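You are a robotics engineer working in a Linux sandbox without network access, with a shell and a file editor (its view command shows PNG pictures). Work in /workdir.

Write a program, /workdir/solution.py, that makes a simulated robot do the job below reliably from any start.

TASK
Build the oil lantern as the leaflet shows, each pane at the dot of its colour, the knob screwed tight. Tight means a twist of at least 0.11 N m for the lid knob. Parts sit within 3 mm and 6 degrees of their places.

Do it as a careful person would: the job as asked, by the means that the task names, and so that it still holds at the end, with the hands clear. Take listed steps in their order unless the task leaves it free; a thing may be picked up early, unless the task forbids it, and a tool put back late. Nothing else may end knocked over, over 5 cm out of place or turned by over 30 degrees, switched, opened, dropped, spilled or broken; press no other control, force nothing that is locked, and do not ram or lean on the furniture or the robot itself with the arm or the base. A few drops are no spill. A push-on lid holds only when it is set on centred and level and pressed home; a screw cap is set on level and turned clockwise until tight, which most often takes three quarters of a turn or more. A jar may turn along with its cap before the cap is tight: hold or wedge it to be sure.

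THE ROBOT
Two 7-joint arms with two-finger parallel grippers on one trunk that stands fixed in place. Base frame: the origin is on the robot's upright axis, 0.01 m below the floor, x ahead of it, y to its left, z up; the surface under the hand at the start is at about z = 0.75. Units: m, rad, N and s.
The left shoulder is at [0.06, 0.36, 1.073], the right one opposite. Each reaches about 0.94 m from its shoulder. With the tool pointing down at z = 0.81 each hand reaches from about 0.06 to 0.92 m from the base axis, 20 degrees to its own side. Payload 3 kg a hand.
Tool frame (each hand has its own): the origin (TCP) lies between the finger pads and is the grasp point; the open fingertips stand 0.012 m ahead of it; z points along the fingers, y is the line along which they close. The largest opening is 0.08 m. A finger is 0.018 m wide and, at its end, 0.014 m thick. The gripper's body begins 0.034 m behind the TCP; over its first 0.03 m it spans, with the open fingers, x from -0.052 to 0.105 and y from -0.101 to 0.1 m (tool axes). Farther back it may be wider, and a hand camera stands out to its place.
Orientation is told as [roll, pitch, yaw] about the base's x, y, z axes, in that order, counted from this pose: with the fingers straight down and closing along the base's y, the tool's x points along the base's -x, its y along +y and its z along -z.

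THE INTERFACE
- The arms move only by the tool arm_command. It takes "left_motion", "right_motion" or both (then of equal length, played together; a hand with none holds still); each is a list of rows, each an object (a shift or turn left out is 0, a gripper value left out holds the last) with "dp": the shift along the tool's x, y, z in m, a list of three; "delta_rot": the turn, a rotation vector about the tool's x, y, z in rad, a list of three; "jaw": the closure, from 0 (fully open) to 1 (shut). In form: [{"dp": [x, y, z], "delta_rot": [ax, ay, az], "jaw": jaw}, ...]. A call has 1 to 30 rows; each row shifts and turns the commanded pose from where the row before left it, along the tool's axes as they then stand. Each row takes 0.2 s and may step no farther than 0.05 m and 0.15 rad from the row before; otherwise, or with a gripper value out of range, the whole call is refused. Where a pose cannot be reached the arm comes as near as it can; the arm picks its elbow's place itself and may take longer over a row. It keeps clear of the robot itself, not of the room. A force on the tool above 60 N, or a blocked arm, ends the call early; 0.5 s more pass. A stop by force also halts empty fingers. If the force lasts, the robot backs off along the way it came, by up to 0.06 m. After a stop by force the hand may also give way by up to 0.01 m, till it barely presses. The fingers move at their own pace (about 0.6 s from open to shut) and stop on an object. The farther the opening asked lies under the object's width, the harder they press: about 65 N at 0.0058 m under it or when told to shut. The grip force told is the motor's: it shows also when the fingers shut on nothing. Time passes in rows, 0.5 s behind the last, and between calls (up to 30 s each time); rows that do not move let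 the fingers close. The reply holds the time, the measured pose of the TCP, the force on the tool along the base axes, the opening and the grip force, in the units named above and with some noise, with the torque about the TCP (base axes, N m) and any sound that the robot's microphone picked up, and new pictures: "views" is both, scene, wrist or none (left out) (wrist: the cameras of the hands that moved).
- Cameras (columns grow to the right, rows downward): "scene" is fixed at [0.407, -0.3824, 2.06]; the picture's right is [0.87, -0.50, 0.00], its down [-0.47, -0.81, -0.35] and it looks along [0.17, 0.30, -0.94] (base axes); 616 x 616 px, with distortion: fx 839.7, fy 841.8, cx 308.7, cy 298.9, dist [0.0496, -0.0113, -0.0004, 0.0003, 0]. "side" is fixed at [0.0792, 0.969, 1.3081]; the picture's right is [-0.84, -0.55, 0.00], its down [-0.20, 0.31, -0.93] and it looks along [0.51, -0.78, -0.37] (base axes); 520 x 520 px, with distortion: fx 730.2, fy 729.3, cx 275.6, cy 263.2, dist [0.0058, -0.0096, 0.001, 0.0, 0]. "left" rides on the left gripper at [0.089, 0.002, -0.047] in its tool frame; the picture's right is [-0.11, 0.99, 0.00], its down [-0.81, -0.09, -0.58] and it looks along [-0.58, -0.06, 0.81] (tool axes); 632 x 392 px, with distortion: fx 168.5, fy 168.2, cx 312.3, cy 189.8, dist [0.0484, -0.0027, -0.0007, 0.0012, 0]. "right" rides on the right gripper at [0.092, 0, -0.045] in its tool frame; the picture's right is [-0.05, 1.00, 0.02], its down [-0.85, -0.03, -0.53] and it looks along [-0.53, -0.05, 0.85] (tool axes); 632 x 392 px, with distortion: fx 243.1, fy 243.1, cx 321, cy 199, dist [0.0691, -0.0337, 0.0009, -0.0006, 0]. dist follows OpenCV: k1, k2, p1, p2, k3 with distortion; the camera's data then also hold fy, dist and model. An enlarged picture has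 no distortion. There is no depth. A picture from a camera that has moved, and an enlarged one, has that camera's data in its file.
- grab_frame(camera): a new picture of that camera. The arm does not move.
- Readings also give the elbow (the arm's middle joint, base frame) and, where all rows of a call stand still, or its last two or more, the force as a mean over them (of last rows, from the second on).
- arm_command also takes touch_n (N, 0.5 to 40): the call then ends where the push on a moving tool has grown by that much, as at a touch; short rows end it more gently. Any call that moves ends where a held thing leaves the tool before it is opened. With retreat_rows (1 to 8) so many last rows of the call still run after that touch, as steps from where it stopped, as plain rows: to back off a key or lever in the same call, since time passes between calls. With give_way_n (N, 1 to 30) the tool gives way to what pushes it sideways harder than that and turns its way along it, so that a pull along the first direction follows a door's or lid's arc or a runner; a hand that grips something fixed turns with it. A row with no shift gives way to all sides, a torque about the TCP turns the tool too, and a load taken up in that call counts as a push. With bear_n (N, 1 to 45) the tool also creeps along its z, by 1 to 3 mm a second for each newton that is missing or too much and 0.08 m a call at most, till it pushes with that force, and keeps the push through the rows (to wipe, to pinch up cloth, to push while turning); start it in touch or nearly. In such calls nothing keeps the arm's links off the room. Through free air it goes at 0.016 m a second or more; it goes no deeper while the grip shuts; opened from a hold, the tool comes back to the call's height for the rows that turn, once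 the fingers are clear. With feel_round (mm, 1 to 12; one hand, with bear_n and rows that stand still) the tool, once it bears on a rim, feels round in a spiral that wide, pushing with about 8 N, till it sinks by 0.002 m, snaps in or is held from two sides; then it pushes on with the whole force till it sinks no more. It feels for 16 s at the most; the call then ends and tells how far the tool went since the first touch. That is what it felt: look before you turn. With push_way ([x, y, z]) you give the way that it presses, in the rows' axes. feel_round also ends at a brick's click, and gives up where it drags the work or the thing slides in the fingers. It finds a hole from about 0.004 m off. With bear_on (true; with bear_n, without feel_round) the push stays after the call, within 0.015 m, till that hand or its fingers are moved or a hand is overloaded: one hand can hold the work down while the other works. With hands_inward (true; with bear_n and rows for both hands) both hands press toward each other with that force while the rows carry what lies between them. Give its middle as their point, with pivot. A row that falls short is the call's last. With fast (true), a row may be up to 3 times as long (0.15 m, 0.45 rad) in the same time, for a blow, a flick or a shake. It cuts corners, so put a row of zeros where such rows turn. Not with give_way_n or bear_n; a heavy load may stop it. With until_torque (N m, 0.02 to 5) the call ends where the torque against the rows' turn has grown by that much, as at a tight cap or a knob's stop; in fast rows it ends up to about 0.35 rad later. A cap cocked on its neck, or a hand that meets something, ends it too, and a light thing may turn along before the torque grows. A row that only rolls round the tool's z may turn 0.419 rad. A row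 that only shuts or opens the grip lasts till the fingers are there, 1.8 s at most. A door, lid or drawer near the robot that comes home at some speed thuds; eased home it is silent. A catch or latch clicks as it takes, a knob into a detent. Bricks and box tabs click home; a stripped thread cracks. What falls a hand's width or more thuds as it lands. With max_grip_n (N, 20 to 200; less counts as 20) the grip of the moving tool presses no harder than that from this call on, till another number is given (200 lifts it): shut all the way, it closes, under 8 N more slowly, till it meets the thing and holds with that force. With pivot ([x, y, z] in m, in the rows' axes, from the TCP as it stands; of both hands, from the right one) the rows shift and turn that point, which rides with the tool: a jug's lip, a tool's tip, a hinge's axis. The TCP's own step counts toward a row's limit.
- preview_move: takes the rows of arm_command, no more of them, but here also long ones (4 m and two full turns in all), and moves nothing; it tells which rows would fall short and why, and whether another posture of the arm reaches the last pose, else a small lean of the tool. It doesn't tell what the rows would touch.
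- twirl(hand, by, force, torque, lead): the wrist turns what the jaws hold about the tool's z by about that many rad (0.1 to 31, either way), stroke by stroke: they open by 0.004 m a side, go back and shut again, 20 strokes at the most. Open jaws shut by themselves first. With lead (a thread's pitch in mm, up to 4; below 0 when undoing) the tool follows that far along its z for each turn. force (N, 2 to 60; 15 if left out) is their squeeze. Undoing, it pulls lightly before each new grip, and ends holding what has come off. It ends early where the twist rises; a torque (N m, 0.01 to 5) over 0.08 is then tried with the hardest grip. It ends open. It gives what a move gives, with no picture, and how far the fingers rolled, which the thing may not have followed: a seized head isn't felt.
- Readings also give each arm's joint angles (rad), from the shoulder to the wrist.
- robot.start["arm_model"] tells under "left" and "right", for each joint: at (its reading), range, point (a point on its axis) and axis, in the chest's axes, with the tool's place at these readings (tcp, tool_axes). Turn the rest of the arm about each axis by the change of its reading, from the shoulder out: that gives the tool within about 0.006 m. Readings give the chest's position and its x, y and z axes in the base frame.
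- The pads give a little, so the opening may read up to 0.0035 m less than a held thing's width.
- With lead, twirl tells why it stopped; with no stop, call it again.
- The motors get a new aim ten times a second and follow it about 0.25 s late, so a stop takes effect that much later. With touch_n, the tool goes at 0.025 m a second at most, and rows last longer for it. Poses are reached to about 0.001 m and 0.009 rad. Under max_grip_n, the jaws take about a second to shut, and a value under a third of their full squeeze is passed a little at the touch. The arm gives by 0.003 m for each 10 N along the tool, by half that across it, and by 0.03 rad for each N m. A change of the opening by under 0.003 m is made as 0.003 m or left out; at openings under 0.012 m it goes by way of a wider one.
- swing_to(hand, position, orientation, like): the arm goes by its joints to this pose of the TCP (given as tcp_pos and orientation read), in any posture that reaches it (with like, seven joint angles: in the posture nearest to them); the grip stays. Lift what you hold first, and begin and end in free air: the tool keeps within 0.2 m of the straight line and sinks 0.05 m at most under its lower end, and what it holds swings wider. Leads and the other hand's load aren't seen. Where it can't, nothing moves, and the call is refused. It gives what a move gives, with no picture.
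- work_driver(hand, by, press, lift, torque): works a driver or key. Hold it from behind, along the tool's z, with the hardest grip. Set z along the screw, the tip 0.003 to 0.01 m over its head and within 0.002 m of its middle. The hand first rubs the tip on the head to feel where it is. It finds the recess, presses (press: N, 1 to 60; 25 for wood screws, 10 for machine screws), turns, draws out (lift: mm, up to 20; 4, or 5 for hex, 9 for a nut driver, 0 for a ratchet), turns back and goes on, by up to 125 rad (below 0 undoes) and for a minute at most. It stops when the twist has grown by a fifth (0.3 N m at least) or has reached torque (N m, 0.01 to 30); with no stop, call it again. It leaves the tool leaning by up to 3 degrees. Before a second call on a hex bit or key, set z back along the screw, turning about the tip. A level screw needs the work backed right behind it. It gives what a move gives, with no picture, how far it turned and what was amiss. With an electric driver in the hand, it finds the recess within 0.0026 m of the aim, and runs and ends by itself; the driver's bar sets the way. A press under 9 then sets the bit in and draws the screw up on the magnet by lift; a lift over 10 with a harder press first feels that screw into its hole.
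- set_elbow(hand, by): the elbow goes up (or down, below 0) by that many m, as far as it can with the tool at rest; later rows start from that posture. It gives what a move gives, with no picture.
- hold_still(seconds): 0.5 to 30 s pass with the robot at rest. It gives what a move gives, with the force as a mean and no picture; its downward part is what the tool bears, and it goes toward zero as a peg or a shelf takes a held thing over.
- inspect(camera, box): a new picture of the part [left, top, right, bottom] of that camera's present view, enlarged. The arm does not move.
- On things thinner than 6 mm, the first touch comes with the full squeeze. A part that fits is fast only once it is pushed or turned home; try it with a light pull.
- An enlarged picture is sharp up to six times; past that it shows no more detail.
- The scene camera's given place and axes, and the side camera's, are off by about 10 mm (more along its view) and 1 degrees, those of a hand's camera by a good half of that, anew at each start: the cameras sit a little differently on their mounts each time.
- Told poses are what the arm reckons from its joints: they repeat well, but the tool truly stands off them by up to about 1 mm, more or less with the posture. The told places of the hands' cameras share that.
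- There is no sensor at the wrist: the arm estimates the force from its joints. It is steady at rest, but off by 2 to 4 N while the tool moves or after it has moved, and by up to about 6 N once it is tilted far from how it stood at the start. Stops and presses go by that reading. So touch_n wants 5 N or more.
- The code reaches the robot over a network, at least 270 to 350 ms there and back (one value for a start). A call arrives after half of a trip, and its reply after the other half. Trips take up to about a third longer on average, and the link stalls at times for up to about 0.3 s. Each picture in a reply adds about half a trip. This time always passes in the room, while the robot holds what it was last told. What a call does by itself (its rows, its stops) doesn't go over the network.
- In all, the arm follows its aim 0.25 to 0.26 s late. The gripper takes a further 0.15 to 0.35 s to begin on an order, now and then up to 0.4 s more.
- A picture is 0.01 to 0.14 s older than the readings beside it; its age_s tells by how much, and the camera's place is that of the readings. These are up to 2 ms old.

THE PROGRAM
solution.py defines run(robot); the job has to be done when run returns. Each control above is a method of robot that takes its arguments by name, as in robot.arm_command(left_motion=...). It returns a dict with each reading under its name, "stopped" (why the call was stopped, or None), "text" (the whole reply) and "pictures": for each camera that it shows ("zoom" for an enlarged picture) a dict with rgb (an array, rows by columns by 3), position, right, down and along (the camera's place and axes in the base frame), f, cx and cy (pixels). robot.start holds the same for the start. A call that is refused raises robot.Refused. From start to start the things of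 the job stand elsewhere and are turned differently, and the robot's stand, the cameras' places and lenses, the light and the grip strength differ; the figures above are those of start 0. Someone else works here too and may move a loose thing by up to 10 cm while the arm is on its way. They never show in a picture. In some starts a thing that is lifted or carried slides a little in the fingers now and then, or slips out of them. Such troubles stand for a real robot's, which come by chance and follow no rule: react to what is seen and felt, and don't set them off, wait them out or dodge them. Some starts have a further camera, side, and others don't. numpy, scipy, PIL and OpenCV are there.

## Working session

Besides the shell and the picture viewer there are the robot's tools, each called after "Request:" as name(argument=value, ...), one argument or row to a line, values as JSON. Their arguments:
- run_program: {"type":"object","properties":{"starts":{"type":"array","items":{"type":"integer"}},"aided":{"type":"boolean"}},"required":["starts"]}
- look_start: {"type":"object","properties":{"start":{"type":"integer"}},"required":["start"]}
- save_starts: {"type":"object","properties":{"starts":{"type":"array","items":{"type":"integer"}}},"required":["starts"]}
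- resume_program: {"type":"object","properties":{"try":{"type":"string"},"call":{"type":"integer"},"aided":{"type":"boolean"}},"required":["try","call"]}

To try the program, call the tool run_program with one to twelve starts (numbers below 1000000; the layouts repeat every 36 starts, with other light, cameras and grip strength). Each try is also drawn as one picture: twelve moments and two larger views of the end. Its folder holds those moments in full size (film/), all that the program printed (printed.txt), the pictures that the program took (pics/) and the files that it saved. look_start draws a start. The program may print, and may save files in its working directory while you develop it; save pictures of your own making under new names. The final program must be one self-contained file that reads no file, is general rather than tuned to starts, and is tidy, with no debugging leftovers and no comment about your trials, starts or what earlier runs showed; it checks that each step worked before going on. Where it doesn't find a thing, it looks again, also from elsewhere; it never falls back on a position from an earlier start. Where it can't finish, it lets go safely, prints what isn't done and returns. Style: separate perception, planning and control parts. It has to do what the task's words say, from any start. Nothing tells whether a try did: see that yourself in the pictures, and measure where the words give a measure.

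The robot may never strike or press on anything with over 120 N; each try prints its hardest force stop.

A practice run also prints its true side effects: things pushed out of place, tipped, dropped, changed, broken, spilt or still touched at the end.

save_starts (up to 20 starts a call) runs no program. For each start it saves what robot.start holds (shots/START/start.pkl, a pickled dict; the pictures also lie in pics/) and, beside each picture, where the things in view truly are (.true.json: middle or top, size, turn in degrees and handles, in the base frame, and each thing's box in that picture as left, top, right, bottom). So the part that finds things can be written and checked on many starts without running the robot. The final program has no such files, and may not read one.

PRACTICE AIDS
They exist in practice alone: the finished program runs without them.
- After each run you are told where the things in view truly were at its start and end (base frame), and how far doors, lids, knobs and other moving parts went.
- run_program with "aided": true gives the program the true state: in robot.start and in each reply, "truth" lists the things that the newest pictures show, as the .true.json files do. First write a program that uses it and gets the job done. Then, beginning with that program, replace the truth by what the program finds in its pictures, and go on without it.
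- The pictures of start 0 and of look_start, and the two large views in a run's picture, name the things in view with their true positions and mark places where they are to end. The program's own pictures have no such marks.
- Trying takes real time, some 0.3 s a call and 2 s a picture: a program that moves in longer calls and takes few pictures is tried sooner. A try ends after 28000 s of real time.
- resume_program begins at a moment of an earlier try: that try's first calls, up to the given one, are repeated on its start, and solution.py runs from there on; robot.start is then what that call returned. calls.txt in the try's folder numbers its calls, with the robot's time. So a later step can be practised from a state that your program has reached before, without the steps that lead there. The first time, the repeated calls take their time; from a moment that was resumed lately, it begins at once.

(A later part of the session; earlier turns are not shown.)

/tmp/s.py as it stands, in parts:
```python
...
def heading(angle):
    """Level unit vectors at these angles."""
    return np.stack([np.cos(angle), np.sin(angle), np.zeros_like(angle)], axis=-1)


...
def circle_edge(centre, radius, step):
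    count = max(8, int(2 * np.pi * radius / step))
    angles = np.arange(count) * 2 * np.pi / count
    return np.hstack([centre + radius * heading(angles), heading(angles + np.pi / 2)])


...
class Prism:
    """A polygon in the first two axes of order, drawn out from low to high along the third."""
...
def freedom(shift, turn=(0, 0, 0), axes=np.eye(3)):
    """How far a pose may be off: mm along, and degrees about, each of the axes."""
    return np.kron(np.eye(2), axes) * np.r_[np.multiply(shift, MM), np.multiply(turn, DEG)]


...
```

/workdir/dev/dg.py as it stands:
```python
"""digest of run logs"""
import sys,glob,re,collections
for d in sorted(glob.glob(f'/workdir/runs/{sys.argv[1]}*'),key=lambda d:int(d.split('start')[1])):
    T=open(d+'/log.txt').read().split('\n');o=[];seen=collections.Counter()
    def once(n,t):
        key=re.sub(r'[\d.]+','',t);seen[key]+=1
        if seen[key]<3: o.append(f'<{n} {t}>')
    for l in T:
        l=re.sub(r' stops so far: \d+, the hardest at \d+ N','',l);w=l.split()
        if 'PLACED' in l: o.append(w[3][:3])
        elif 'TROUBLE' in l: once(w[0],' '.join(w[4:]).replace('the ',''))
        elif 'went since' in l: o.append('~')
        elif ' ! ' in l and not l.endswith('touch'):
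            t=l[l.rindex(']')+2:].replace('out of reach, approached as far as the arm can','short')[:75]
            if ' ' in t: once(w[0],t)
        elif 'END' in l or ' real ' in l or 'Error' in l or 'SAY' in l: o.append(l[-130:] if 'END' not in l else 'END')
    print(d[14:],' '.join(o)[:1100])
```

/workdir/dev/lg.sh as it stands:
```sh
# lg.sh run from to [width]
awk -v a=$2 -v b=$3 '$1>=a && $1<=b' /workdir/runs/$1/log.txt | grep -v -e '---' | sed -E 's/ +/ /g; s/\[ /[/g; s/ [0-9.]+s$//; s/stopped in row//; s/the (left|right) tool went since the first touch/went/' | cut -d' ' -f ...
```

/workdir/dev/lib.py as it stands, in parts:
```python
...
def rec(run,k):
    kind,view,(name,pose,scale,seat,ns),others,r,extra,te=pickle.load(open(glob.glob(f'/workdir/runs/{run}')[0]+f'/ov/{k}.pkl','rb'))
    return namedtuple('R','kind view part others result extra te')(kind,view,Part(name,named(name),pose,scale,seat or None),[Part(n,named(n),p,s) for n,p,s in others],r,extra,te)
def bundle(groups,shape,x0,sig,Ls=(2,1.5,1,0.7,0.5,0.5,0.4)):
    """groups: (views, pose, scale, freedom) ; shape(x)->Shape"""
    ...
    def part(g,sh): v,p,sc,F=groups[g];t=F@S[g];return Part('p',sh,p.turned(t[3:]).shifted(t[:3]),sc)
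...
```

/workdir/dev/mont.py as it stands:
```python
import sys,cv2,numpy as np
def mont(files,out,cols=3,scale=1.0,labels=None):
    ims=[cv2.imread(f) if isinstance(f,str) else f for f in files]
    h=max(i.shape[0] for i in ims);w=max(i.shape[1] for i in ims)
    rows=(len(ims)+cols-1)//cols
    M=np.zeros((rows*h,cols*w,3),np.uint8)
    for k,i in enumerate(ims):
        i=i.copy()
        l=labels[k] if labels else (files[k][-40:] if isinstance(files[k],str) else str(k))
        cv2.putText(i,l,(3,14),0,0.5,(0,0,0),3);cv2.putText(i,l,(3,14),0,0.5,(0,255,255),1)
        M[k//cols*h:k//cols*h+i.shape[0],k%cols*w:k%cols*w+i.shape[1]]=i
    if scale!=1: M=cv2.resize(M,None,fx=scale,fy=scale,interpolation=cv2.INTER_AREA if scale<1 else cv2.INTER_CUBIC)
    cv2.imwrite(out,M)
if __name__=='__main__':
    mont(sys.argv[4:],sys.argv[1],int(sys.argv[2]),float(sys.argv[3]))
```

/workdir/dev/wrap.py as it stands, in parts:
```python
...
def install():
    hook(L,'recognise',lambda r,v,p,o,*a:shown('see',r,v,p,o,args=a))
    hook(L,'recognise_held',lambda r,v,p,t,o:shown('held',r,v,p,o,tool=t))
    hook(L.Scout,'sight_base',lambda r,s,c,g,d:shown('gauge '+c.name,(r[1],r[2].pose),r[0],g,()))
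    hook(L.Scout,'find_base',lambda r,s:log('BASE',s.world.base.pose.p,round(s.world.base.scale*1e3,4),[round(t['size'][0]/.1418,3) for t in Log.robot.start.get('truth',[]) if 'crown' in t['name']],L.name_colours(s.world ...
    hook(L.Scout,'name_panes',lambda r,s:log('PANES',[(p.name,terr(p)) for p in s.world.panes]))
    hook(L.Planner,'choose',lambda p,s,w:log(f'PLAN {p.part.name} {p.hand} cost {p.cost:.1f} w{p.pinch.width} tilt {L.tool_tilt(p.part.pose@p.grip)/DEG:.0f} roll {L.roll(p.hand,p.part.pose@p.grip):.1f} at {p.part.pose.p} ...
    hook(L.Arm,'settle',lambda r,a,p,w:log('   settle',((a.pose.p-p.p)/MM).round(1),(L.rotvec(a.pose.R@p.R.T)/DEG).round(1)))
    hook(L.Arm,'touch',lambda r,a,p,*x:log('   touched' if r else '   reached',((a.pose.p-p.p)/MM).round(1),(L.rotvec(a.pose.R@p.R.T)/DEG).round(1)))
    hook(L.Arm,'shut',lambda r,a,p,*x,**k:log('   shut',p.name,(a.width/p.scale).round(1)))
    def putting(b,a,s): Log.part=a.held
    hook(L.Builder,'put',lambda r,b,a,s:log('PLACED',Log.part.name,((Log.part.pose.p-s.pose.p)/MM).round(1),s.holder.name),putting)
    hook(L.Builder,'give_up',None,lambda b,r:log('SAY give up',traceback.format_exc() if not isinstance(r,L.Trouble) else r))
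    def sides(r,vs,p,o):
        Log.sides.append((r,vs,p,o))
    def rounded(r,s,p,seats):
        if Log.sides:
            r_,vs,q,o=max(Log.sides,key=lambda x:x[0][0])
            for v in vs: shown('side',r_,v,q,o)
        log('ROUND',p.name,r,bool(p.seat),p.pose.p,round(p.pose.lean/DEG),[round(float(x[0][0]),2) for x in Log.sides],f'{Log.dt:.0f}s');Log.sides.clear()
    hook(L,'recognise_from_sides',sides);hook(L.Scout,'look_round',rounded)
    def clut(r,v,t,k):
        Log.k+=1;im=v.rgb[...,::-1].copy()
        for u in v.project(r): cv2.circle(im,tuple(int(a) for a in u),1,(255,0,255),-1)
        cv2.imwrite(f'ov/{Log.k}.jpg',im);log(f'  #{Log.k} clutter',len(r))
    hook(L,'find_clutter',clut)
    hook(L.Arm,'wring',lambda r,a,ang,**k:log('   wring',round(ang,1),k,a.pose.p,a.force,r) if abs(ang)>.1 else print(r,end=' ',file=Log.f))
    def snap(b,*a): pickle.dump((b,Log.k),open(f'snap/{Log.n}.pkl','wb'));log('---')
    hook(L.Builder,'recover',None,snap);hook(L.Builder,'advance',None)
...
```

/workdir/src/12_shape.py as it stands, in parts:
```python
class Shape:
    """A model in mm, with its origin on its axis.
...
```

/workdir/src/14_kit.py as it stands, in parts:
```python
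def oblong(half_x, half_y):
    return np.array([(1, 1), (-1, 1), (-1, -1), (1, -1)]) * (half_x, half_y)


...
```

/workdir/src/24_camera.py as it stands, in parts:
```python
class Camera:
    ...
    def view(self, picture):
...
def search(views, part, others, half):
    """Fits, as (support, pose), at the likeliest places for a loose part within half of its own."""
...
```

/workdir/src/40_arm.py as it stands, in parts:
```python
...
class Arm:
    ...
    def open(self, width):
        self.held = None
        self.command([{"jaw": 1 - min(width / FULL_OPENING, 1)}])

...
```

Request:
run_program(
  starts=[0,2,6,7,8,9,10,11,12,13],
  aided=true,
)

```text
start 0: the program ran to its end; ended at 983 s after 504 calls; force stops 0; side effects: none; picture: runs/029_start0/film.png
truly, at the start (base frame, m): grooved post middle [0.596, 0.243, 0.809], turned 159.0 degrees; grooved post middle [0.597, 0.194, 0.809], turned -118.0 degrees; grooved post middle [0.643, 0.244, 0.809], turned 6.0 degrees; grooved post middle [0.644, 0.195, 0.809], turned -63.0 degrees; grooved post middle [0.69, 0.245, 0.809], turned -175.0 degrees; grooved post middle [0.691, 0.196, 0.809], turned -135.0 degrees; red pane middle [0.917, -0.084, 0.794], turned -81.0 degrees; orange pane middle [0.751, -0.111, 0.794], turned 99.0 degrees; yellow pane middle [0.784, -0.106, 0.794], turned 99.0 degrees; green pane middle [0.851, -0.095, 0.794], turned 99.0 degrees; blue pane middle [0.884, -0.089, 0.794], turned 99.0 degrees; purple pane middle [0.817, -0.1, 0.794], turned -81.0 degrees; drip dish middle [0.826, -0.271, 0.757], turned -64.0 degrees; candle cup middle [0.767, 0.184, 0.761], turned 99.0 degrees; votive candle middle [0.732, 0.353, 0.766], turned -106.0 degrees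; lantern crown middle [0.7, -0.326, 0.755], turned -17.0 degrees
truly, at the end (base frame, m): grooved post middle [0.665, 0.064, 0.806], turned 166.0 degrees; grooved post middle [0.68, 0.008, 0.806], turned -134.0 degrees; grooved post middle [0.736, -0.007, 0.806], turned 46.0 degrees; grooved post middle [0.705, 0.106, 0.806], turned -135.0 degrees; grooved post middle [0.777, 0.035, 0.806], turned -134.0 degrees; grooved post middle [0.762, 0.091, 0.806], turned 166.0 degrees; red pane middle [0.746, -0.11, 0.794], turned -81.0 degrees; orange pane middle [0.708, 0.001, 0.805], turned -14.0 degrees; yellow pane middle [0.757, 0.014, 0.805], turned 46.0 degrees; green pane middle [0.848, -0.095, 0.794], turned 99.0 degrees; blue pane middle [0.733, 0.098, 0.805], turned 166.0 degrees; purple pane middle [0.685, 0.085, 0.805], turned -135.0 degrees; drip dish middle [0.721, 0.05, 0.768], turned 152.0 degrees; candle cup middle [0.722, 0.051, 0.776], turned -20.0 degrees; votive candle middle [0.721, 0.051, 0.785], turned -118.0 degrees; lantern crown middle [0.7, -0.326, 0.755], turned -17.0 degrees

start 2: the program ran to its end; ended at 1200 s after 609 calls; force stops 0; side effects: none; picture: runs/029_start2/film.png
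truly, at the start (base frame, m): grooved post middle [0.72, -0.208, 0.804], turned 21.0 degrees; grooved post middle [0.721, -0.157, 0.804], turned -11.0 degrees; grooved post middle [0.67, -0.207, 0.804], turned -68.0 degrees; grooved post middle [0.672, -0.156, 0.804], turned -172.0 degrees; grooved post middle [0.622, -0.206, 0.804], turned -71.0 degrees; grooved post middle [0.623, -0.155, 0.804], turned -77.0 degrees; red pane middle [0.612, 0.208, 0.788], turned 79.0 degrees; orange pane middle [0.647, 0.201, 0.788], turned 79.0 degrees; yellow pane middle [0.681, 0.194, 0.788], turned -101.0 degrees; green pane middle [0.508, 0.228, 0.788], turned 79.0 degrees; blue pane middle [0.578, 0.215, 0.788], turned -101.0 degrees; purple pane middle [0.543, 0.221, 0.788], turned 79.0 degrees; drip dish middle [0.587, 0.398, 0.749], turned -1.0 degrees; candle cup middle [0.574, 0.3, 0.753], turned 1.0 degrees; votive candle middle [0.379, 0.103, 0.759], turned 67.0 degrees; lantern crown middle [0.387, -0.338, 0.747], turned 34.0 degrees
truly, at the end (base frame, m): grooved post middle [0.653, -0.041, 0.8], turned -69.0 degrees; grooved post middle [0.572, 0.026, 0.8], turned -69.0 degrees; grooved post middle [0.61, 0.073, 0.8], turned -129.0 degrees; grooved post middle [0.593, -0.032, 0.8], turned 111.0 degrees; grooved post middle [0.692, 0.006, 0.8], turned -9.0 degrees; grooved post middle [0.67, 0.063, 0.8], turned 51.0 degrees; red pane middle [0.583, -0.003, 0.799], turned 111.0 degrees; orange pane middle [0.623, -0.036, 0.799], turned 171.0 degrees; yellow pane middle [0.673, -0.018, 0.799], turned -129.0 degrees; green pane middle [0.681, 0.034, 0.799], turned 111.0 degrees; blue pane middle [0.641, 0.068, 0.799], turned -9.0 degrees; purple pane middle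 [0.591, 0.05, 0.799], turned 51.0 degrees; drip dish middle [0.632, 0.016, 0.761], turned -85.0 degrees; candle cup middle [0.631, 0.017, 0.769], turned 22.0 degrees; votive candle middle [0.632, 0.016, 0.778], turned -17.0 degrees; lantern crown middle [0.632, 0.016, 0.848], turned 111.0 degrees

start 6: the program ran to its end; ended at 318 s after 113 calls; force stops 0; side effects: none; picture: runs/029_start6/film.png
truly, at the start (base frame, m): grooved post middle [0.629, 0.063, 0.809], turned 64.0 degrees; grooved post middle [0.623, 0.012, 0.809], turned -99.0 degrees; grooved post middle [0.678, 0.058, 0.809], turned -124.0 degrees; grooved post middle [0.673, 0.007, 0.809], turned 16.0 degrees; grooved post middle [0.727, 0.053, 0.809], turned -78.0 degrees; grooved post middle [0.722, 0.001, 0.809], turned 72.0 degrees; red pane middle [0.509, -0.318, 0.792], turned 97.0 degrees; orange pane middle [0.687, -0.296, 0.792], turned -83.0 degrees; yellow pane middle [0.616, -0.305, 0.792], turned 97.0 degrees; green pane middle [0.58, -0.309, 0.792], turned 97.0 degrees; blue pane middle [0.545, -0.313, 0.792], turned 97.0 degrees; purple pane middle [0.651, -0.3, 0.792], turned -83.0 degrees; drip dish middle [0.866, 0.011, 0.754], turned 29.0 degrees; candle cup middle [0.738, -0.482, 0.758], turned 118.0 degrees; votive candle middle [0.607, 0.121, 0.763], turned 85.0 degrees; lantern crown middle [0.454, -0.466, 0.751], turned -179.0 degrees
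truly, at the end (base frame, m): grooved post middle [0.629, 0.063, 0.809], turned 64.0 degrees; grooved post middle [0.623, 0.012, 0.809], turned -99.0 degrees; grooved post middle [0.678, 0.058, 0.809], turned -124.0 degrees; grooved post middle [0.673, 0.007, 0.809], turned 16.0 degrees; grooved post middle [0.727, 0.053, 0.809], turned -78.0 degrees; grooved post middle [0.722, 0.001, 0.809], turned 72.0 degrees; red pane middle [0.509, -0.318, 0.792], turned 97.0 degrees; orange pane middle [0.687, -0.296, 0.792], turned -83.0 degrees; yellow pane middle [0.616, -0.305, 0.792], turned 97.0 degrees; green pane middle [0.58, -0.309, 0.792], turned 97.0 degrees; blue pane middle [0.545, -0.313, 0.792], turned 97.0 degrees; purple pane middle [0.651, -0.3, 0.792], turned -83.0 degrees; drip dish middle [0.917, 0.009, 0.754], turned 29.0 degrees; candle cup middle [0.738, -0.482, 0.758], turned 118.0 degrees; votive candle middle [0.607, 0.121, 0.763], turned 85.0 degrees; lantern crown middle [0.454, -0.466, 0.751], turned -179.0 degrees

start 7: the program ran to its end; ended at 2073 s after 1177 calls; force stops 0; side effects: none; picture: runs/029_start7/film.png
truly, at the start (base frame, m): grooved post middle [0.628, -0.063, 0.802], turned 76.0 degrees; grooved post middle [0.623, -0.112, 0.802], turned -148.0 degrees; grooved post middle [0.675, -0.068, 0.802], turned 109.0 degrees; grooved post middle [0.67, -0.116, 0.802], turned 78.0 degrees; grooved post middle [0.722, -0.072, 0.802], turned -47.0 degrees; grooved post middle [0.717, -0.121, 0.802], turned 6.0 degrees; red pane middle [0.455, -0.389, 0.786], turned -103.0 degrees; orange pane middle [0.587, -0.42, 0.786], turned -103.0 degrees; yellow pane middle [0.554, -0.412, 0.786], turned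 77.0 degrees; green pane middle [0.422, -0.381, 0.786], turned 77.0 degrees; blue pane middle [0.521, -0.404, 0.786], turned -103.0 degrees; purple pane middle [0.488, -0.397, 0.786], turned -103.0 degrees; drip dish middle [0.499, -0.174, 0.75], turned -49.0 degrees; candle cup middle [0.746, 0.038, 0.753], turned 39.0 degrees; votive candle middle [0.508, 0.041, 0.759], turned 85.0 degrees; lantern crown middle [0.389, -0.524, 0.747], turned -103.0 degrees
truly, at the end (base frame, m): grooved post middle [0.666, -0.261, 0.799], turned 13.0 degrees; grooved post middle [0.649, -0.317, 0.799], turned 73.0 degrees; grooved post middle [0.626, -0.219, 0.799], turned 73.0 degrees; grooved post middle [0.569, -0.232, 0.799], turned -108.0 degrees; grooved post middle [0.592, -0.331, 0.799], turned 13.0 degrees; grooved post middle [0.552, -0.287, 0.799], turned -47.0 degrees; red pane middle [0.56, -0.26, 0.798], turned -107.0 degrees; orange pane middle [0.573, -0.31, 0.798], turned -47.0 degrees; yellow pane middle [0.621, -0.324, 0.798], turned 13.0 degrees; green pane middle [0.658, -0.289, 0.798], turned 73.0 degrees; blue pane middle [0.647, -0.24, 0.798], turned -47.0 degrees; purple pane middle [0.598, -0.226, 0.798], turned -167.0 degrees; drip dish middle [0.609, -0.275, 0.761], turned -36.0 degrees; candle cup middle [0.609, -0.276, 0.768], turned 37.0 degrees; votive candle middle [0.608, -0.277, 0.777], turned 23.0 degrees; lantern crown middle [0.609, -0.275, 0.844], turned -47.0 degrees

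start 8: the program ran to its end; ended at 1136 s after 597 calls; force stops 0; side effects: none; picture: runs/029_start8/film.png
truly, at the start (base frame, m): grooved post middle [0.445, 0.31, 0.792], turned 122.0 degrees; grooved post middle [0.446, 0.262, 0.792], turned -106.0 degrees; grooved post middle [0.492, 0.311, 0.792], turned 116.0 degrees; grooved post middle [0.493, 0.263, 0.792], turned 176.0 degrees; grooved post middle [0.538, 0.312, 0.792], turned -52.0 degrees; grooved post middle [0.539, 0.264, 0.792], turned -59.0 degrees; red pane middle [0.63, -0.068, 0.776], turned 116.0 degrees; orange pane middle [0.66, -0.053, 0.776], turned 116.0 degrees; yellow pane middle [0.719, -0.024, 0.776], turned 116.0 degrees; green pane middle [0.779, 0.005, 0.776], turned -64.0 degrees; blue pane middle [0.749, -0.01, 0.776], turned 116.0 degrees; purple pane middle [0.689, -0.039, 0.776], turned -64.0 degrees; drip dish middle [0.619, 0.277, 0.74], turned -168.0 degrees; candle cup middle [0.411, 0.135, 0.744], turned 153.0 degrees; votive candle middle [0.654, 0.524, 0.749], turned 177.0 degrees; lantern crown middle [0.532, -0.236, 0.738], turned 28.0 degrees
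truly, at the end (base frame, m): grooved post middle [0.738, 0.129, 0.788], turned 146.0 degrees; grooved post middle [0.734, 0.072, 0.788], turned -154.0 degrees; grooved post middle [0.691, 0.162, 0.788], turned 86.0 degrees; grooved post middle [0.682, 0.047, 0.788], turned 26.0 degrees; grooved post middle [0.639, 0.137, 0.788], turned 26.0 degrees; grooved post middle [0.635, 0.08, 0.788], turned -34.0 degrees; red pane middle [0.637, 0.109, 0.787], turned 86.0 degrees; orange pane middle [0.658, 0.064, 0.787], turned 146.0 degrees; yellow pane middle [0.708, 0.06, 0.787], turned 25.0 degrees; green pane middle [0.735, 0.101, 0.787], turned -95.0 degrees; blue pane middle [0.714, 0.146, 0.787], turned 146.0 degrees; purple pane middle [0.665, 0.149, 0.787], turned -154.0 degrees; drip dish middle [0.686, 0.105, 0.751], turned -83.0 degrees; candle cup middle [0.686, 0.106, 0.759], turned 148.0 degrees; votive candle middle [0.686, 0.107, 0.768], turned 142.0 degrees; lantern crown middle [0.687, 0.104, 0.833], turned 85.0 degrees

start 9: the program ran to its end; ended at 1112 s after 585 calls; force stops 0; side effects: none; picture: runs/029_start9/film.png
truly, at the start (base frame, m): grooved post middle [0.706, -0.321, 0.793], turned -13.0 degrees; grooved post middle [0.704, -0.273, 0.793], turned 107.0 degrees; grooved post middle [0.66, -0.323, 0.793], turned 175.0 degrees; grooved post middle [0.658, -0.275, 0.793], turned 123.0 degrees; grooved post middle [0.613, -0.325, 0.793], turned -122.0 degrees; grooved post middle [0.611, -0.276, 0.793], turned 117.0 degrees; red pane middle [0.638, 0.046, 0.777], turned -99.0 degrees; orange pane middle [0.472, 0.074, 0.777], turned -99.0 degrees; yellow pane middle [0.505, 0.069, 0.777], turned -99.0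 degrees; green pane middle [0.605, 0.052, 0.777], turned 81.0 degrees; blue pane middle [0.538, 0.063, 0.777], turned -99.0 degrees; purple pane middle [0.572, 0.058, 0.777], turned 81.0 degrees; drip dish middle [0.733, -0.48, 0.74], turned -74.0 degrees; candle cup middle [0.361, 0.053, 0.744], turned 157.0 degrees; votive candle middle [0.694, 0.086, 0.749], turned -111.0 degrees; lantern crown middle [0.515, -0.425, 0.738], turned -114.0 degrees
truly, at the end (base frame, m): grooved post middle [0.6, -0.195, 0.789], turned -114.0 degrees; grooved post middle [0.593, -0.094, 0.789], turned -116.0 degrees; grooved post middle [0.651, -0.09, 0.789], turned -175.0 degrees; grooved post middle [0.567, -0.147, 0.789], turned 65.0 degrees; grooved post middle [0.684, -0.138, 0.789], turned -115.0 degrees; grooved post middle [0.659, -0.191, 0.789], turned -175.0 degrees; red pane middle [0.584, -0.171, 0.788], turned -56.0 degrees; orange pane middle [0.629, -0.192, 0.788], turned -176.0 degrees; yellow pane middle [0.671, -0.164, 0.788], turned -116.0 degrees; green pane middle [0.667, -0.114, 0.788], turned 124.0 degrees; blue pane middle [0.622, -0.092, 0.788], turned -176.0 degrees; purple pane middle [0.58, -0.12, 0.788], turned 64.0 degrees; drip dish middle [0.625, -0.143, 0.752], turned 50.0 degrees; candle cup middle [0.626, -0.142, 0.759], turned 101.0 degrees; votive candle middle [0.626, -0.141, 0.768], turned -62.0 degrees; lantern crown middle [0.626, -0.142, 0.835], turned 5.0 degrees

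start 10: the program ran to its end; ended at 1092 s after 590 calls; force stops 0; side effects: none; picture: runs/029_start10/film.png
truly, at the start (base frame, m): grooved post middle [0.761, -0.154, 0.799], turned 140.0 degrees; grooved post middle [0.754, -0.103, 0.799], turned -66.0 degrees; grooved post middle [0.711, -0.161, 0.799], turned 165.0 degrees; grooved post middle [0.705, -0.109, 0.799], turned 27.0 degrees; grooved post middle [0.662, -0.167, 0.799], turned 113.0 degrees; grooved post middle [0.655, -0.115, 0.799], turned 145.0 degrees; red pane middle [0.641, 0.215, 0.782], turned -94.0 degrees; orange pane middle [0.749, 0.207, 0.782], turned -94.0 degrees; yellow pane middle [0.677, 0.212, 0.782], turned -94.0 degrees; green pane middle [0.713, 0.21, 0.782], turned -94.0 degrees; blue pane middle [0.569, 0.22, 0.782], turned -94.0 degrees; purple pane middle [0.605, 0.217, 0.782], turned -94.0 degrees; drip dish middle [0.468, 0.371, 0.743], turned -167.0 degrees; candle cup middle [0.492, 0.252, 0.747], turned 172.0 degrees; votive candle middle [0.582, 0.377, 0.752], turned -7.0 degrees; lantern crown middle [0.413, -0.214, 0.74], turned 133.0 degrees
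truly, at the end (base frame, m): grooved post middle [0.645, 0.09, 0.795], turned 94.0 degrees; grooved post middle [0.593, 0.056, 0.795], turned 34.0 degrees; grooved post middle [0.653, -0.034, 0.795], turned 154.0 degrees; grooved post middle [0.597, -0.006, 0.795], turned 94.0 degrees; grooved post middle [0.701, 0.062, 0.795], turned 154.0 degrees; grooved post middle [0.704, 0.0, 0.795], turned 93.0 degrees; red pane middle [0.595, 0.026, 0.794], turned -86.0 degrees; orange pane middle [0.625, -0.02, 0.794], turned -26.0 degrees; yellow pane middle [0.679, -0.017, 0.794], turned -147.0 degrees; green pane middle [0.703, 0.032, 0.794], turned -87.0 degrees; blue pane middle [0.673, 0.076, 0.794], turned -27.0 degrees; purple pane middle [0.62, 0.074, 0.794], turned -147.0 degrees; drip dish middle [0.648, 0.028, 0.755], turned 178.0 degrees; candle cup middle [0.648, 0.028, 0.763], turned 116.0 degrees; votive candle middle [0.647, 0.029, 0.772], turned -18.0 degrees; lantern crown middle [0.649, 0.029, 0.843], turned 154.0 degrees

start 11: the program ran to its end; ended at 1218 s after 636 calls; force stops 0; side effects: none; picture: runs/029_start11/film.png
truly, at the start (base frame, m): grooved post middle [0.708, 0.334, 0.803], turned 99.0 degrees; grooved post middle [0.71, 0.284, 0.803], turned -94.0 degrees; grooved post middle [0.757, 0.335, 0.803], turned -55.0 degrees; grooved post middle [0.758, 0.285, 0.803], turned -149.0 degrees; grooved post middle [0.805, 0.336, 0.803], turned -120.0 degrees; grooved post middle [0.806, 0.286, 0.803], turned -37.0 degrees; red pane middle [0.621, -0.037, 0.787], turned -122.0 degrees; orange pane middle [0.591, -0.018, 0.787], turned 58.0 degrees; yellow pane middle [0.68, -0.074, 0.787], turned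 58.0 degrees; green pane middle [0.709, -0.093, 0.787], turned 57.0 degrees; blue pane middle [0.65, -0.056, 0.787], turned 58.0 degrees; purple pane middle [0.738, -0.112, 0.787], turned 58.0 degrees; drip dish middle [0.799, -0.322, 0.749], turned 68.0 degrees; candle cup middle [0.478, 0.116, 0.753], turned -7.0 degrees; votive candle middle [0.487, -0.007, 0.758], turned -98.0 degrees; lantern crown middle [0.526, -0.19, 0.746], turned -11.0 degrees
truly, at the end (base frame, m): grooved post middle [0.774, -0.004, 0.799], turned 52.0 degrees; grooved post middle [0.728, 0.108, 0.799], turned -128.0 degrees; grooved post middle [0.715, 0.004, 0.799], turned -127.0 degrees; grooved post middle [0.692, 0.06, 0.799], turned -68.0 degrees; grooved post middle [0.811, 0.044, 0.799], turned -9.0 degrees; grooved post middle [0.788, 0.1, 0.799], turned -69.0 degrees; red pane middle [0.709, 0.083, 0.798], turned -126.0 degrees; orange pane middle [0.703, 0.032, 0.798], turned 114.0 degrees; yellow pane middle [0.744, 0.001, 0.798], turned -8.0 degrees; green pane middle [0.792, 0.02, 0.798], turned 53.0 degrees; blue pane middle [0.8, 0.072, 0.798], turned -67.0 degrees; purple pane middle [0.757, 0.104, 0.798], turned -8.0 degrees; drip dish middle [0.752, 0.051, 0.76], turned -83.0 degrees; candle cup middle [0.752, 0.05, 0.768], turned -59.0 degrees; votive candle middle [0.753, 0.05, 0.777], turned -150.0 degrees; lantern crown middle [0.752, 0.052, 0.846], turned 53.0 degrees

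start 12: the program ran to its end; ended at 1124 s after 593 calls; force stops 0; side effects: none; picture: runs/029_start12/film.png
truly, at the start (base frame, m): grooved post middle [0.785, -0.265, 0.797], turned 75.0 degrees; grooved post middle [0.789, -0.212, 0.797], turned -67.0 degrees; grooved post middle [0.734, -0.262, 0.797], turned 38.0 degrees; grooved post middle [0.738, -0.209, 0.797], turned -78.0 degrees; grooved post middle [0.683, -0.258, 0.797], turned -122.0 degrees; grooved post middle [0.687, -0.205, 0.797], turned 167.0 degrees; red pane middle [0.607, 0.087, 0.78], turned 117.0 degrees; orange pane middle [0.574, 0.07, 0.78], turned -63.0 degrees; yellow pane middle [0.64, 0.104, 0.78], turned -63.0 degrees; green pane middle [0.672, 0.121, 0.78], turned 117.0 degrees; blue pane middle [0.509, 0.036, 0.78], turned -63.0 degrees; purple pane middle [0.542, 0.053, 0.78], turned -63.0 degrees; drip dish middle [0.521, 0.167, 0.74], turned 99.0 degrees; candle cup middle [0.866, 0.304, 0.744], turned -21.0 degrees; votive candle middle [0.812, -0.406, 0.75], turned 27.0 degrees; lantern crown middle [0.523, -0.267, 0.737], turned -178.0 degrees
truly, at the end (base frame, m): grooved post middle [0.734, -0.103, 0.793], turned 180.0 degrees; grooved post middle [0.672, 0.008, 0.793], turned 119.0 degrees; grooved post middle [0.67, -0.102, 0.793], turned -1.0 degrees; grooved post middle [0.64, -0.046, 0.793], turned 180.0 degrees; grooved post middle [0.766, -0.049, 0.793], turned -122.0 degrees; grooved post middle [0.735, 0.006, 0.793], turned -61.0 degrees; red pane middle [0.655, -0.019, 0.792], turned 59.0 degrees; orange pane middle [0.655, -0.075, 0.792], turned -60.0 degrees; yellow pane middle [0.702, -0.103, 0.792], turned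 0.0 degrees; green pane middle [0.75, -0.076, 0.792], turned 60.0 degrees; blue pane middle [0.751, -0.022, 0.792], turned -61.0 degrees; purple pane middle [0.703, 0.007, 0.792], turned -1.0 degrees; drip dish middle [0.703, -0.047, 0.752], turned 98.0 degrees; candle cup middle [0.704, -0.047, 0.76], turned -154.0 degrees; votive candle middle [0.703, -0.047, 0.77], turned -141.0 degrees; lantern crown middle [0.703, -0.048, 0.843], turned -121.0 degrees

start 13: the program ran to its end; ended at 1122 s after 592 calls; force stops 0; side effects: none; picture: runs/029_start13/film.png
truly, at the start (base frame, m): grooved post middle [0.553, -0.156, 0.812], turned 94.0 degrees; grooved post middle [0.555, -0.207, 0.812], turned 36.0 degrees; grooved post middle [0.602, -0.154, 0.812], turned 57.0 degrees; grooved post middle [0.604, -0.206, 0.812], turned 28.0 degrees; grooved post middle [0.651, -0.153, 0.812], turned -13.0 degrees; grooved post middle [0.653, -0.204, 0.812], turned 21.0 degrees; red pane middle [0.587, 0.19, 0.795], turned 80.0 degrees; orange pane middle [0.552, 0.197, 0.795], turned 80.0 degrees; yellow pane middle [0.691, 0.171, 0.795], turned 80.0 degrees; green pane middle [0.656, 0.178, 0.795], turned -100.0 degrees; blue pane middle [0.621, 0.184, 0.795], turned 80.0 degrees; purple pane middle [0.726, 0.165, 0.795], turned -100.0 degrees; drip dish middle [0.796, -0.367, 0.757], turned 96.0 degrees; candle cup middle [0.722, 0.285, 0.761], turned -32.0 degrees; votive candle middle [0.569, 0.307, 0.766], turned 124.0 degrees; lantern crown middle [0.454, -0.331, 0.754], turned -162.0 degrees
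truly, at the end (base frame, m): grooved post middle [0.693, -0.03, 0.808], turned -9.0 degrees; grooved post middle [0.671, 0.027, 0.808], turned 51.0 degrees; grooved post middle [0.654, -0.077, 0.808], turned 51.0 degrees; grooved post middle [0.594, -0.067, 0.808], turned -129.0 degrees; grooved post middle [0.611, 0.037, 0.808], turned 111.0 degrees; grooved post middle [0.573, -0.01, 0.808], turned -69.0 degrees; red pane middle [0.592, 0.013, 0.807], turned 51.0 degrees; orange pane middle [0.583, -0.039, 0.807], turned 110.0 degrees; yellow pane middle [0.624, -0.072, 0.807], turned 171.0 degrees; green pane middle [0.673, -0.054, 0.807], turned -129.0 degrees; blue pane middle [0.683, -0.002, 0.807], turned 111.0 degrees; purple pane middle [0.642, 0.032, 0.807], turned -9.0 degrees; drip dish middle [0.634, -0.02, 0.769], turned -49.0 degrees; candle cup middle [0.634, -0.019, 0.776], turned -26.0 degrees; votive candle middle [0.633, -0.019, 0.786], turned 115.0 degrees; lantern crown middle [0.633, -0.02, 0.856], turned -129.0 degrees
```

```bash
cd /workdir; python3 dev/dg.py 029 | sed 's/dis cup can pos pos pos pos pos pos/D..P/'; grep -H -E 'ROUND' runs/029*/log.txt | cut -c10-150 | head -20
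```

```text
029_start0 D..P ora yel pur blu blu <495 red pane is not where it was> <501 no hand can bring green pane to its place> <501 no hand can bring green pane to its place> 501   952 SAY give up no hand can bring the green pane to its place END 504   982 real 1019 cpu 88
029_start2 kno D..P gre pur yel ora red blu cro bow lid ~ kno 608  1194 SAY give up Traceback (most recent call last): AttributeError: 'Arm' object has no attribute 'force' END 609  1200 real 1282 cpu 89
029_start6 <103 dish is not where it was> <110 no hand can bring dish to its place> <110 no hand can bring dish to its place> 110   278 SAY give up no hand can bring the dish to its place END 113   318 real 331 cpu 84
029_start7 dis cup can <184 post rack is not where it was> <254 post rack is not to be seen> <268 post rack is not where it was> <337 post rack is not to be seen> pos pos pos pos pos pos gre red pur blu yel ora cro bow lid kno 1176  2068 SAY give up Traceback (most recent call last): AttributeError: 'Arm' object has no attribute 'force' END 1177  2073 real 2051 cpu 380
029_start8 kno D..P red ora pur yel blu gre cro bow lid ~ kno 596  1130 SAY give up Traceback (most recent call last): AttributeError: 'Arm' object has no attribute 'force' END 597  1136 real 1276 cpu 81
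029_start9 dis cup can pos pos pos pos ~ pos pos red gre pur ora yel blu cro bow lid ~ kno 582  1103 SAY give up Traceback (most recent call last): AttributeError: 'Arm' object has no attribute 'force' END 585  1112 real 1233 cpu 73
029_start10 kno dis cup can pos pos pos pos pos ~ pos blu pur red yel gre ora cro bow lid ~ kno 588  1084 SAY give up Traceback (most recent call last): AttributeError: 'Arm' object has no attribute 'force' END 590  1091 real 1238 cpu 87
029_start11 kno <131 0.0 heard: thud stopped in row 13 (right hand): the held thing left the too> <131 dish is not where it was> <147 0.0 stopped in row 4 (right hand): the held thing left the tool; the comman> <147 dish is not where it was> D..P ora red yel blu gre pur cro bow lid kno 634  1210 SAY give up Traceback (most recent call last): AttributeError: 'Arm' object has no attribute 'force' END 636  1218 real 1223 cpu 78
029_start12 D..P blu pur gre ora red yel cro bow lid kno 591  1115 SAY give up Traceback (most recent call last): AttributeError: 'Arm' object has no attribute 'force' END 593  1123 real 1177 cpu 80
029_start13 dis cup can pos pos pos <266 post rack is not where it was> pos pos pos ora red blu gre yel pur cro bow lid ~ kno 589  1113 SAY give up Traceback (most recent call last): AttributeError: 'Arm' object has no attribute 'force' END 592  1122 real 1194 cpu 84
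start0/log.txt:501   952 ROUND red pane True False [ 0.817 -0.107  0.772] 88 [0.25, 0.26, 0.2, 0.22, 0.0, 0.0, 0.49, 0.17, 0.44, 0.36, 0.35] 
start11/log.txt:138   316 ROUND dish True False [ 0.788 -0.26   0.739] 1 [0.75, 0.26, 0.18, 0.31, 0.35] 1s
start11/log.txt:153   353 ROUND dish True False [ 0.784 -0.26   0.74 ] 1 [0.77, 0.23, 0.22, 0.44, 0.08] 1s
start13/log.txt:272   545 ROUND post rack True False [ 0.603 -0.179  0.749] 0 [0.45, 0.24, 0.23, 0.22, 0.17] 5s
start6/log.txt:110   278 ROUND dish True False [0.918 0.009 0.745] 2 [0.76, 0.23, 0.19, 0.22, 0.07] 1s
start7/log.txt:190   383 ROUND post rack False False [ 0.672 -0.093  0.742] 0 [0.36, 0.24, 0.2, 0.26] 5s
start7/log.txt:274   530 ROUND post rack False False [ 0.672 -0.093  0.742] 0 [0.39, 0.21, 0.24, 0.25, 0.19] 5s
start7/log.txt:359   676 ROUND post rack False False [ 0.672 -0.093  0.742] 0 [0.39, 0.21, 0.24, 0.25, 0.2] 6s
start7/log.txt:468   869 ROUND post rack False False [ 0.672 -0.092  0.742] 0 [0.39, 0.23, 0.21, 0.2, 0.2] 5s
start7/log.txt:608  1110 ROUND post rack False False [ 0.672 -0.091  0.742] 0 [0.4, 0.14, 0.16, 0.21, 0.07] 5s
start7/log.txt:695  1254 ROUND post rack False False [ 0.672 -0.093  0.742] 0 [0.38, 0.15, 0.15, 0.15, 0.06] 4s
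start7/log.txt:810  1439 ROUND post rack False False [ 0.672 -0.092  0.742] 0 [0.43, 0.23, 0.23, 0.22, 0.06] 5s
```

```bash
cd /workdir && sed -i 's/a.pose.p,a.force,r)/a.pose.p,r)/' dev/wrap.py; sh dev/lg.sh 029_start0 474 501 130 | grep -v -e elbow -e 'no hand' ; sh dev/lg.sh 029_start7 182 190 100 | grep '#'; sh dev/lg.sh 029_start13 262 272 100 | grep '#'
```

```text
474 903 #191 see pane rack 0.63 d[1.7 0.5 0.1] r[-0. -0. 0.1]
475 903 #192 see red pane 0.89 d[-0.1 0.1 -0. ] r[-0. 0.1 0.1] true[0.4 0.6 -0.8]
476 907 reached [-0.1 -0. 0.2] [-0.3 0.2 -0.1]
477 907 #193 see red pane 0.92 d[-0. -0.3 -0.1] r[-0.1 0.1 -0.1] true[0.4 0.4 -0.8]
478 909 settle [-0.2 0.4 0. ] [-0.2 0.1 -0. ]
479 911 reached [-0.4 0.2 -0.2] [-0.2 0.1 0. ]
480 913 shut red pane 48.6
485 920 #194 see pane rack 0.74 d[-1.2 -0.2 0.1] r[-0. 0. -0.1]
486 920 #195 held red pane 0.96 d[0.4 -0.3 -0.1] r[-0. -0.1 -0.1] true[0.6 0.3 -0.4]
487 926 reached [-0.3 0.3 0.6] [-0.1 0.1 0.1]
488 926 #196 see pane rack 0.72 d[0.2 0. -0.1] r[-0. 0. -0.]
489 926 #197 held red pane 0.96 d[-0. -0. -0.] r[0. 0. -0.] true[0.6 0.1 -0.6]
490 929 settle [-0.5 0. 1.1] [-0. 0.1 -0. ]
491 932 reached [0.6 1.1 2.5] [-0. 0. 0.1]
494 935 #198 see pane rack 0.59 d[0.2 0.3 0. ] r[-0. 0. -0.]
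495 935 #199 see red pane 0.26 d[0.5 -0.5 -0. ] r[0.1 -0. 0. ] true[2.9 -1.1 -0.6]
495 935 TROUBLE put the red pane is not where it was
501 952 #200 side red pane 0.49 d[1.3 -2.3 -3.2] r[1.8 -1.4 1.8] true[109.1 9.1 -21. ]
501 952 #201 side red pane 0.49 d[1.3 -2.3 -3.2] r[1.8 -1.4 1.8] true[109.1 9.1 -21. ]
501 952 #202 side red pane 0.49 d[1.3 -2.3 -3.2] r[1.8 -1.4 1.8] true[109.1 9.1 -21. ]
501 952 ROUND red pane True False [0.817 -0.107 0.772] 88 [0.25, 0.26, 0.2, 0.22, 0.0, 0.0, 0.49, 0.17, 0.44, 0.36, 0.35]
183 366 #73 see post rack 0.42 d[0.2 -0. -0.2] r[-0. 0. -0.1]
184 366 #74 see post rack 0.39 d[0.1 -0.2 -0.2] r[-0. 0. -0.2]
190 383 #75 side post rack 0.36 d[0.9 0.2 -1.8] r[-0.2 -0.1 -0. ]
190 383 #76 side post rack 0.36 d[0.9 0.2 -1.8] r[-0.2 -0.1 -0. ]
190 383 #77 side post rack 0.36 d[0.9 0.2 -1.8] r[-0.2 -0.1 -0. ]
262 525 #104 see base 0.86 d[-0. -0. -0.1] r[0. -0. -0.1]
263 525 #105 see post 0.62 d[-0.4 -0.9 -0.4] r[0.1 -0.2 -0.3] true[-0.6 -1.3 0.4]
265 529 #106 see post rack 0.45 d[-0.2 0.5 -0. ] r[-0. -0. 0.2]
266 529 #107 see post rack 0.41 d[-0.2 0.4 -0.1] r[-0. -0. 0.2]
272 545 #108 side post rack 0.45 d[-0.2 1.4 -0.4] r[0.1 0. 0.3]
272 545 #109 side post rack 0.45 d[-0.2 1.4 -0.4] r[0.1 0. 0.3]
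272 545 #110 side post rack 0.45 d[-0.2 1.4 -0.4] r[0.1 0. 0.3]
```

```bash
cd /workdir && python3 dev/mont.py view/a.png 3 0.85 runs/029_start0/ov/{196,198,199}.jpg runs/029_start0/ov/200.jpg runs/029_start7/ov/{73,75}.jpg runs/029_start13/ov/{106,109}.jpg runs/029_start6/ov/$(grep 'side dish' runs/029_start6/log.txt | sed -n 2p | grep -o '#[0-9]*' | tr -d '#').jpg
```

```text
(no output)
```

View /workdir/view/a.png

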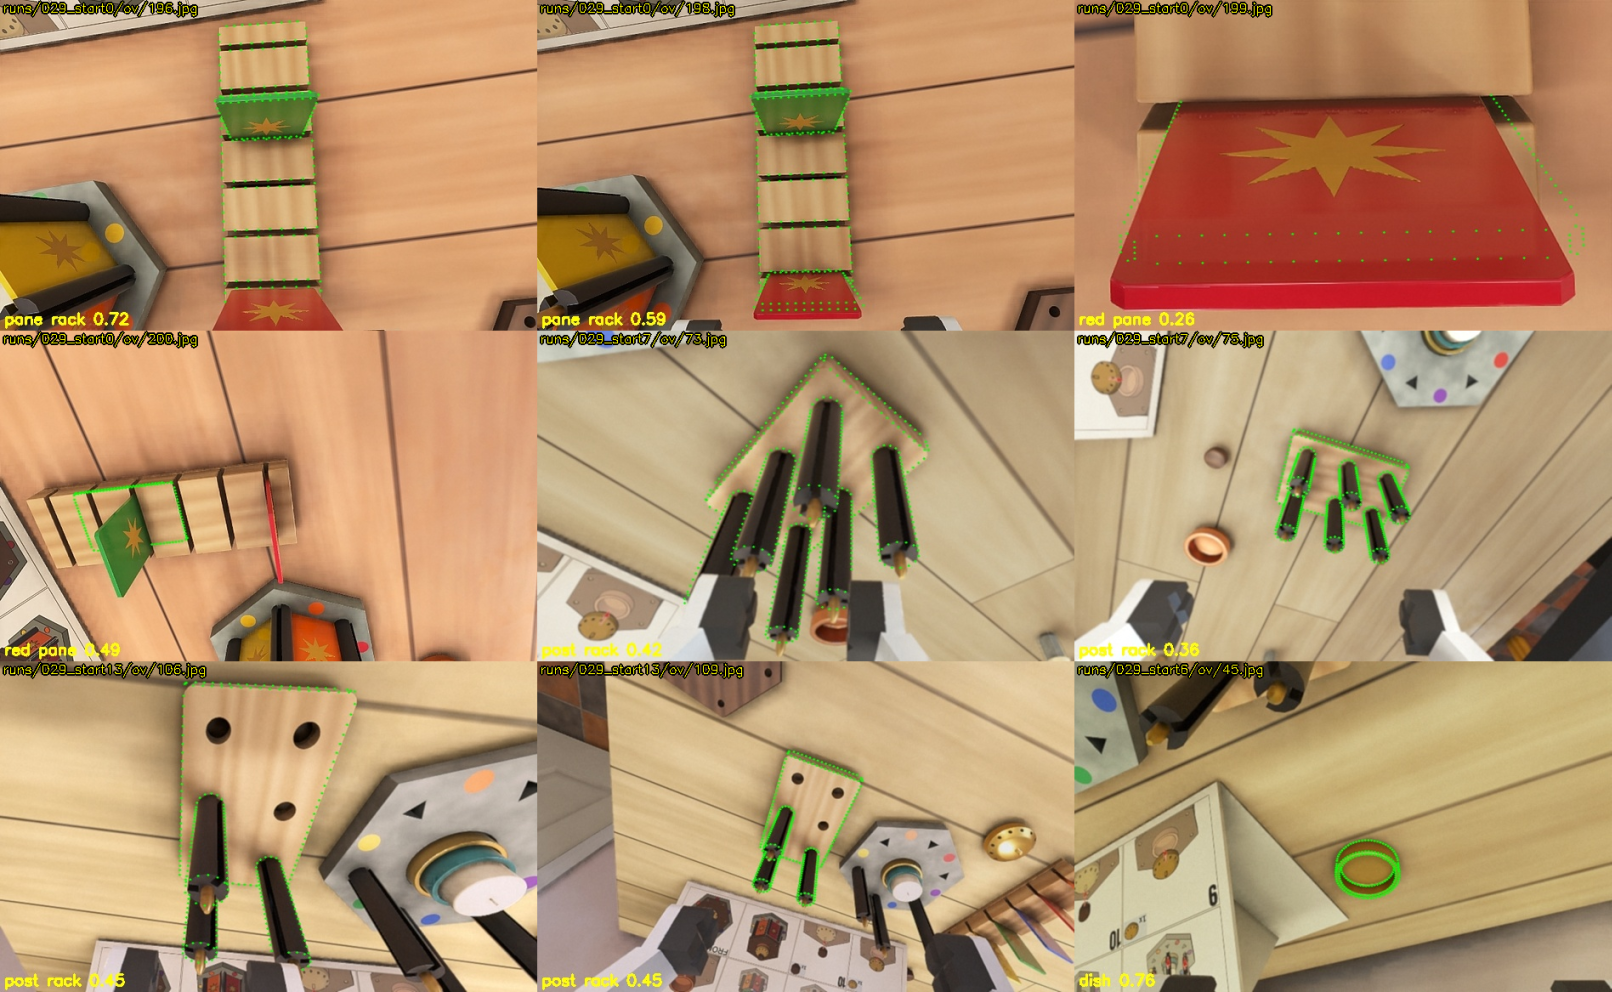

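```bash
cd /workdir && cat > dev/stats.py <<'EOF'
import sys,glob,re,collections,numpy as np
S=collections.defaultdict(list)
for d in sorted(glob.glob(f'/workdir/runs/{sys.argv[1]}*')):
    phase='scene'
    for l in open(d+'/log.txt'):
        if 'clutter' in l: phase='hand'
        m=re.search(r'#(\d+) (see|held|gauge \w+) ([a-z ]+) (\d\.\d\d) ',l)
        if m: S[(phase if m[2]=='see' else m[2],m[3] if 'rack' in m[3] else m[3].split()[-1])].append((float(m[4]),d.split('start')[1]+'#'+m[1]))
for k in sorted(S):
    v=sorted(S[k]);print(*k,len(v),'med',v[len(v)//2][0],*[f'{a}({b})' for a,b in v[:4]])
EOF
python3 dev/stats.py 029; cd dev; cat > t11.py <<'EOF'
from lib import *
import re
R=rec('029_start13',106);R2=rec('029_start13',107)
sh=lambda x:Shape([Prism(oblong(x[0],x[1]),0,x[2],5)],[circle_edge(np.array([p[0]/46.9*x[4],p[1]/24.5*x[5],x[2]]),1,0.4)*[1,1,1,1,1,1]+np.c_[(x[3]-1)*heading(np.arange(15)*2*np.pi/15),np.zeros((15,3))] for p in RACKED_POSTS],turns=2)
G=[]
for s in (13,2,10,12,8):
    K=[int(m[1]) for l in open(f'/workdir/runs/029_start{s}/log.txt') if (m:=re.search(r'#(\d+) see post rack',l))]
    R=rec(f'029_start{s}',K[-1]);R.view.others=R.others;G.append(([R.view],R.result[1],R.part.scale,freedom((2,2,.3),(0,0,2))))
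ims=bundle(G,sh,[67.9,43.9,19.8,7.8,46.9,24.5],[2,2,1,1,.5,.5])
EOF
python3 t11.py
```

```text
gauge left base 90 med 0.94 0.8(7#10) 0.81(12#6) 0.81(7#3) 0.83(12#3)
gauge right base 90 med 0.94 0.55(11#16) 0.75(7#12) 0.79(13#12) 0.8(10#12)
gauge scene base 10 med 0.95 0.91(10#1) 0.93(0#1) 0.93(13#1) 0.93(8#1)
hand base 522 med 0.88 0.64(11#203) 0.69(2#227) 0.72(2#235) 0.73(11#205)
hand bowl 54 med 0.85 0.77(11#221) 0.78(11#222) 0.78(7#608) 0.79(8#204)
hand candle 27 med 0.92 0.63(7#70) 0.67(10#78) 0.69(12#72) 0.7(13#72)
hand crown 54 med 0.9 0.77(7#613) 0.8(11#224) 0.8(11#227) 0.82(9#207)
hand cup 45 med 0.89 0.74(2#68) 0.77(12#53) 0.81(7#51) 0.83(0#74)
hand dish 51 med 0.87 0.06(6#43) 0.72(11#62) 0.75(11#57) 0.76(6#42)
hand knob 50 med 0.87 0.6(8#232) 0.73(9#230) 0.74(10#240) 0.76(13#227)
hand lid 62 med 0.86 0.68(11#232) 0.76(11#240) 0.77(13#232) 0.79(12#232)
hand pane 162 med 0.85 0.26(0#199) 0.64(11#208) 0.72(2#196) 0.73(9#156)
hand pane rack 101 med 0.72 0.51(7#41) 0.52(7#40) 0.53(12#44) 0.54(6#39)
hand post 208 med 0.73 0.5(13#143) 0.57(2#140) 0.58(8#83) 0.6(8#105)
hand post rack 429 med 0.22 0.04(7#119) 0.05(7#163) 0.05(7#297) 0.06(7#109)
held bowl 16 med 0.77 0.62(9#205) 0.67(7#611) 0.7(7#614) 0.76(11#225)
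held candle 18 med 0.85 0.43(8#69) 0.69(2#69) 0.7(12#67) 0.76(10#73)
held crown 18 med 0.86 0.63(9#196) 0.68(2#200) 0.72(2#202) 0.73(7#602)
held cup 18 med 0.84 0.78(2#59) 0.82(12#57) 0.82(13#57) 0.82(2#62)
held dish 19 med 0.84 0.76(2#50) 0.77(11#64) 0.78(10#54) 0.8(0#51)
held knob 24 med 0.85 0.49(8#44) 0.56(13#230) 0.56(8#45) 0.57(13#233)
held lid 16 med 0.67 0.6(2#219) 0.62(11#235) 0.63(11#238) 0.63(7#621)
held pane 111 med 0.67 0.42(7#558) 0.46(13#157) 0.46(9#161) 0.47(11#168)
held post 122 med 0.64 0.5(7#312) 0.5(7#316) 0.52(7#249) 0.52(7#314)
scene base 10 med 0.95 0.92(10#20) 0.93(8#20) 0.93(9#20) 0.94(0#20)
scene bowl 11 med 0.76 0.42(9#34) 0.73(6#31) 0.74(11#35) 0.75(9#35)
scene candle 12 med 0.95 0.27(9#37) 0.37(10#36) 0.78(9#38) 0.79(10#37)
scene crown 10 med 0.89 0.81(0#21) 0.84(9#21) 0.85(10#21) 0.85(8#21)
scene cup 10 med 0.86 0.78(7#31) 0.84(13#33) 0.85(2#29) 0.86(0#35)
scene dish 10 med 0.84 0.75(8#32) 0.81(9#36) 0.82(0#37) 0.82(6#32)
scene knob 12 med 0.91 0.43(0#39) 0.65(2#33) 0.81(9#39) 0.83(0#40)
scene lid 17 med 0.84 0.26(7#29) 0.27(0#32) 0.34(11#32) 0.36(6#28)
scene pane rack 34 med 0.56 0.36(9#31) 0.37(10#30) 0.38(9#28) 0.44(13#31)
scene post rack 50 med 0.34 0.05(12#24) 0.07(9#25) 0.09(8#23) 0.09(8#25)
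[67.88 44.48 19.83  6.89 46.84 24.34] med 0.041 support [0.7, 0.84, 0.84, 0.86, 0.82] [[-0.0, -0.9, -0.0], [-0.1, -0.7, 0.2], [-0.1, 0.6, -0.1], [0.1, 0.6, 0.0], [-0.0, -0.6, -0.0]]
```

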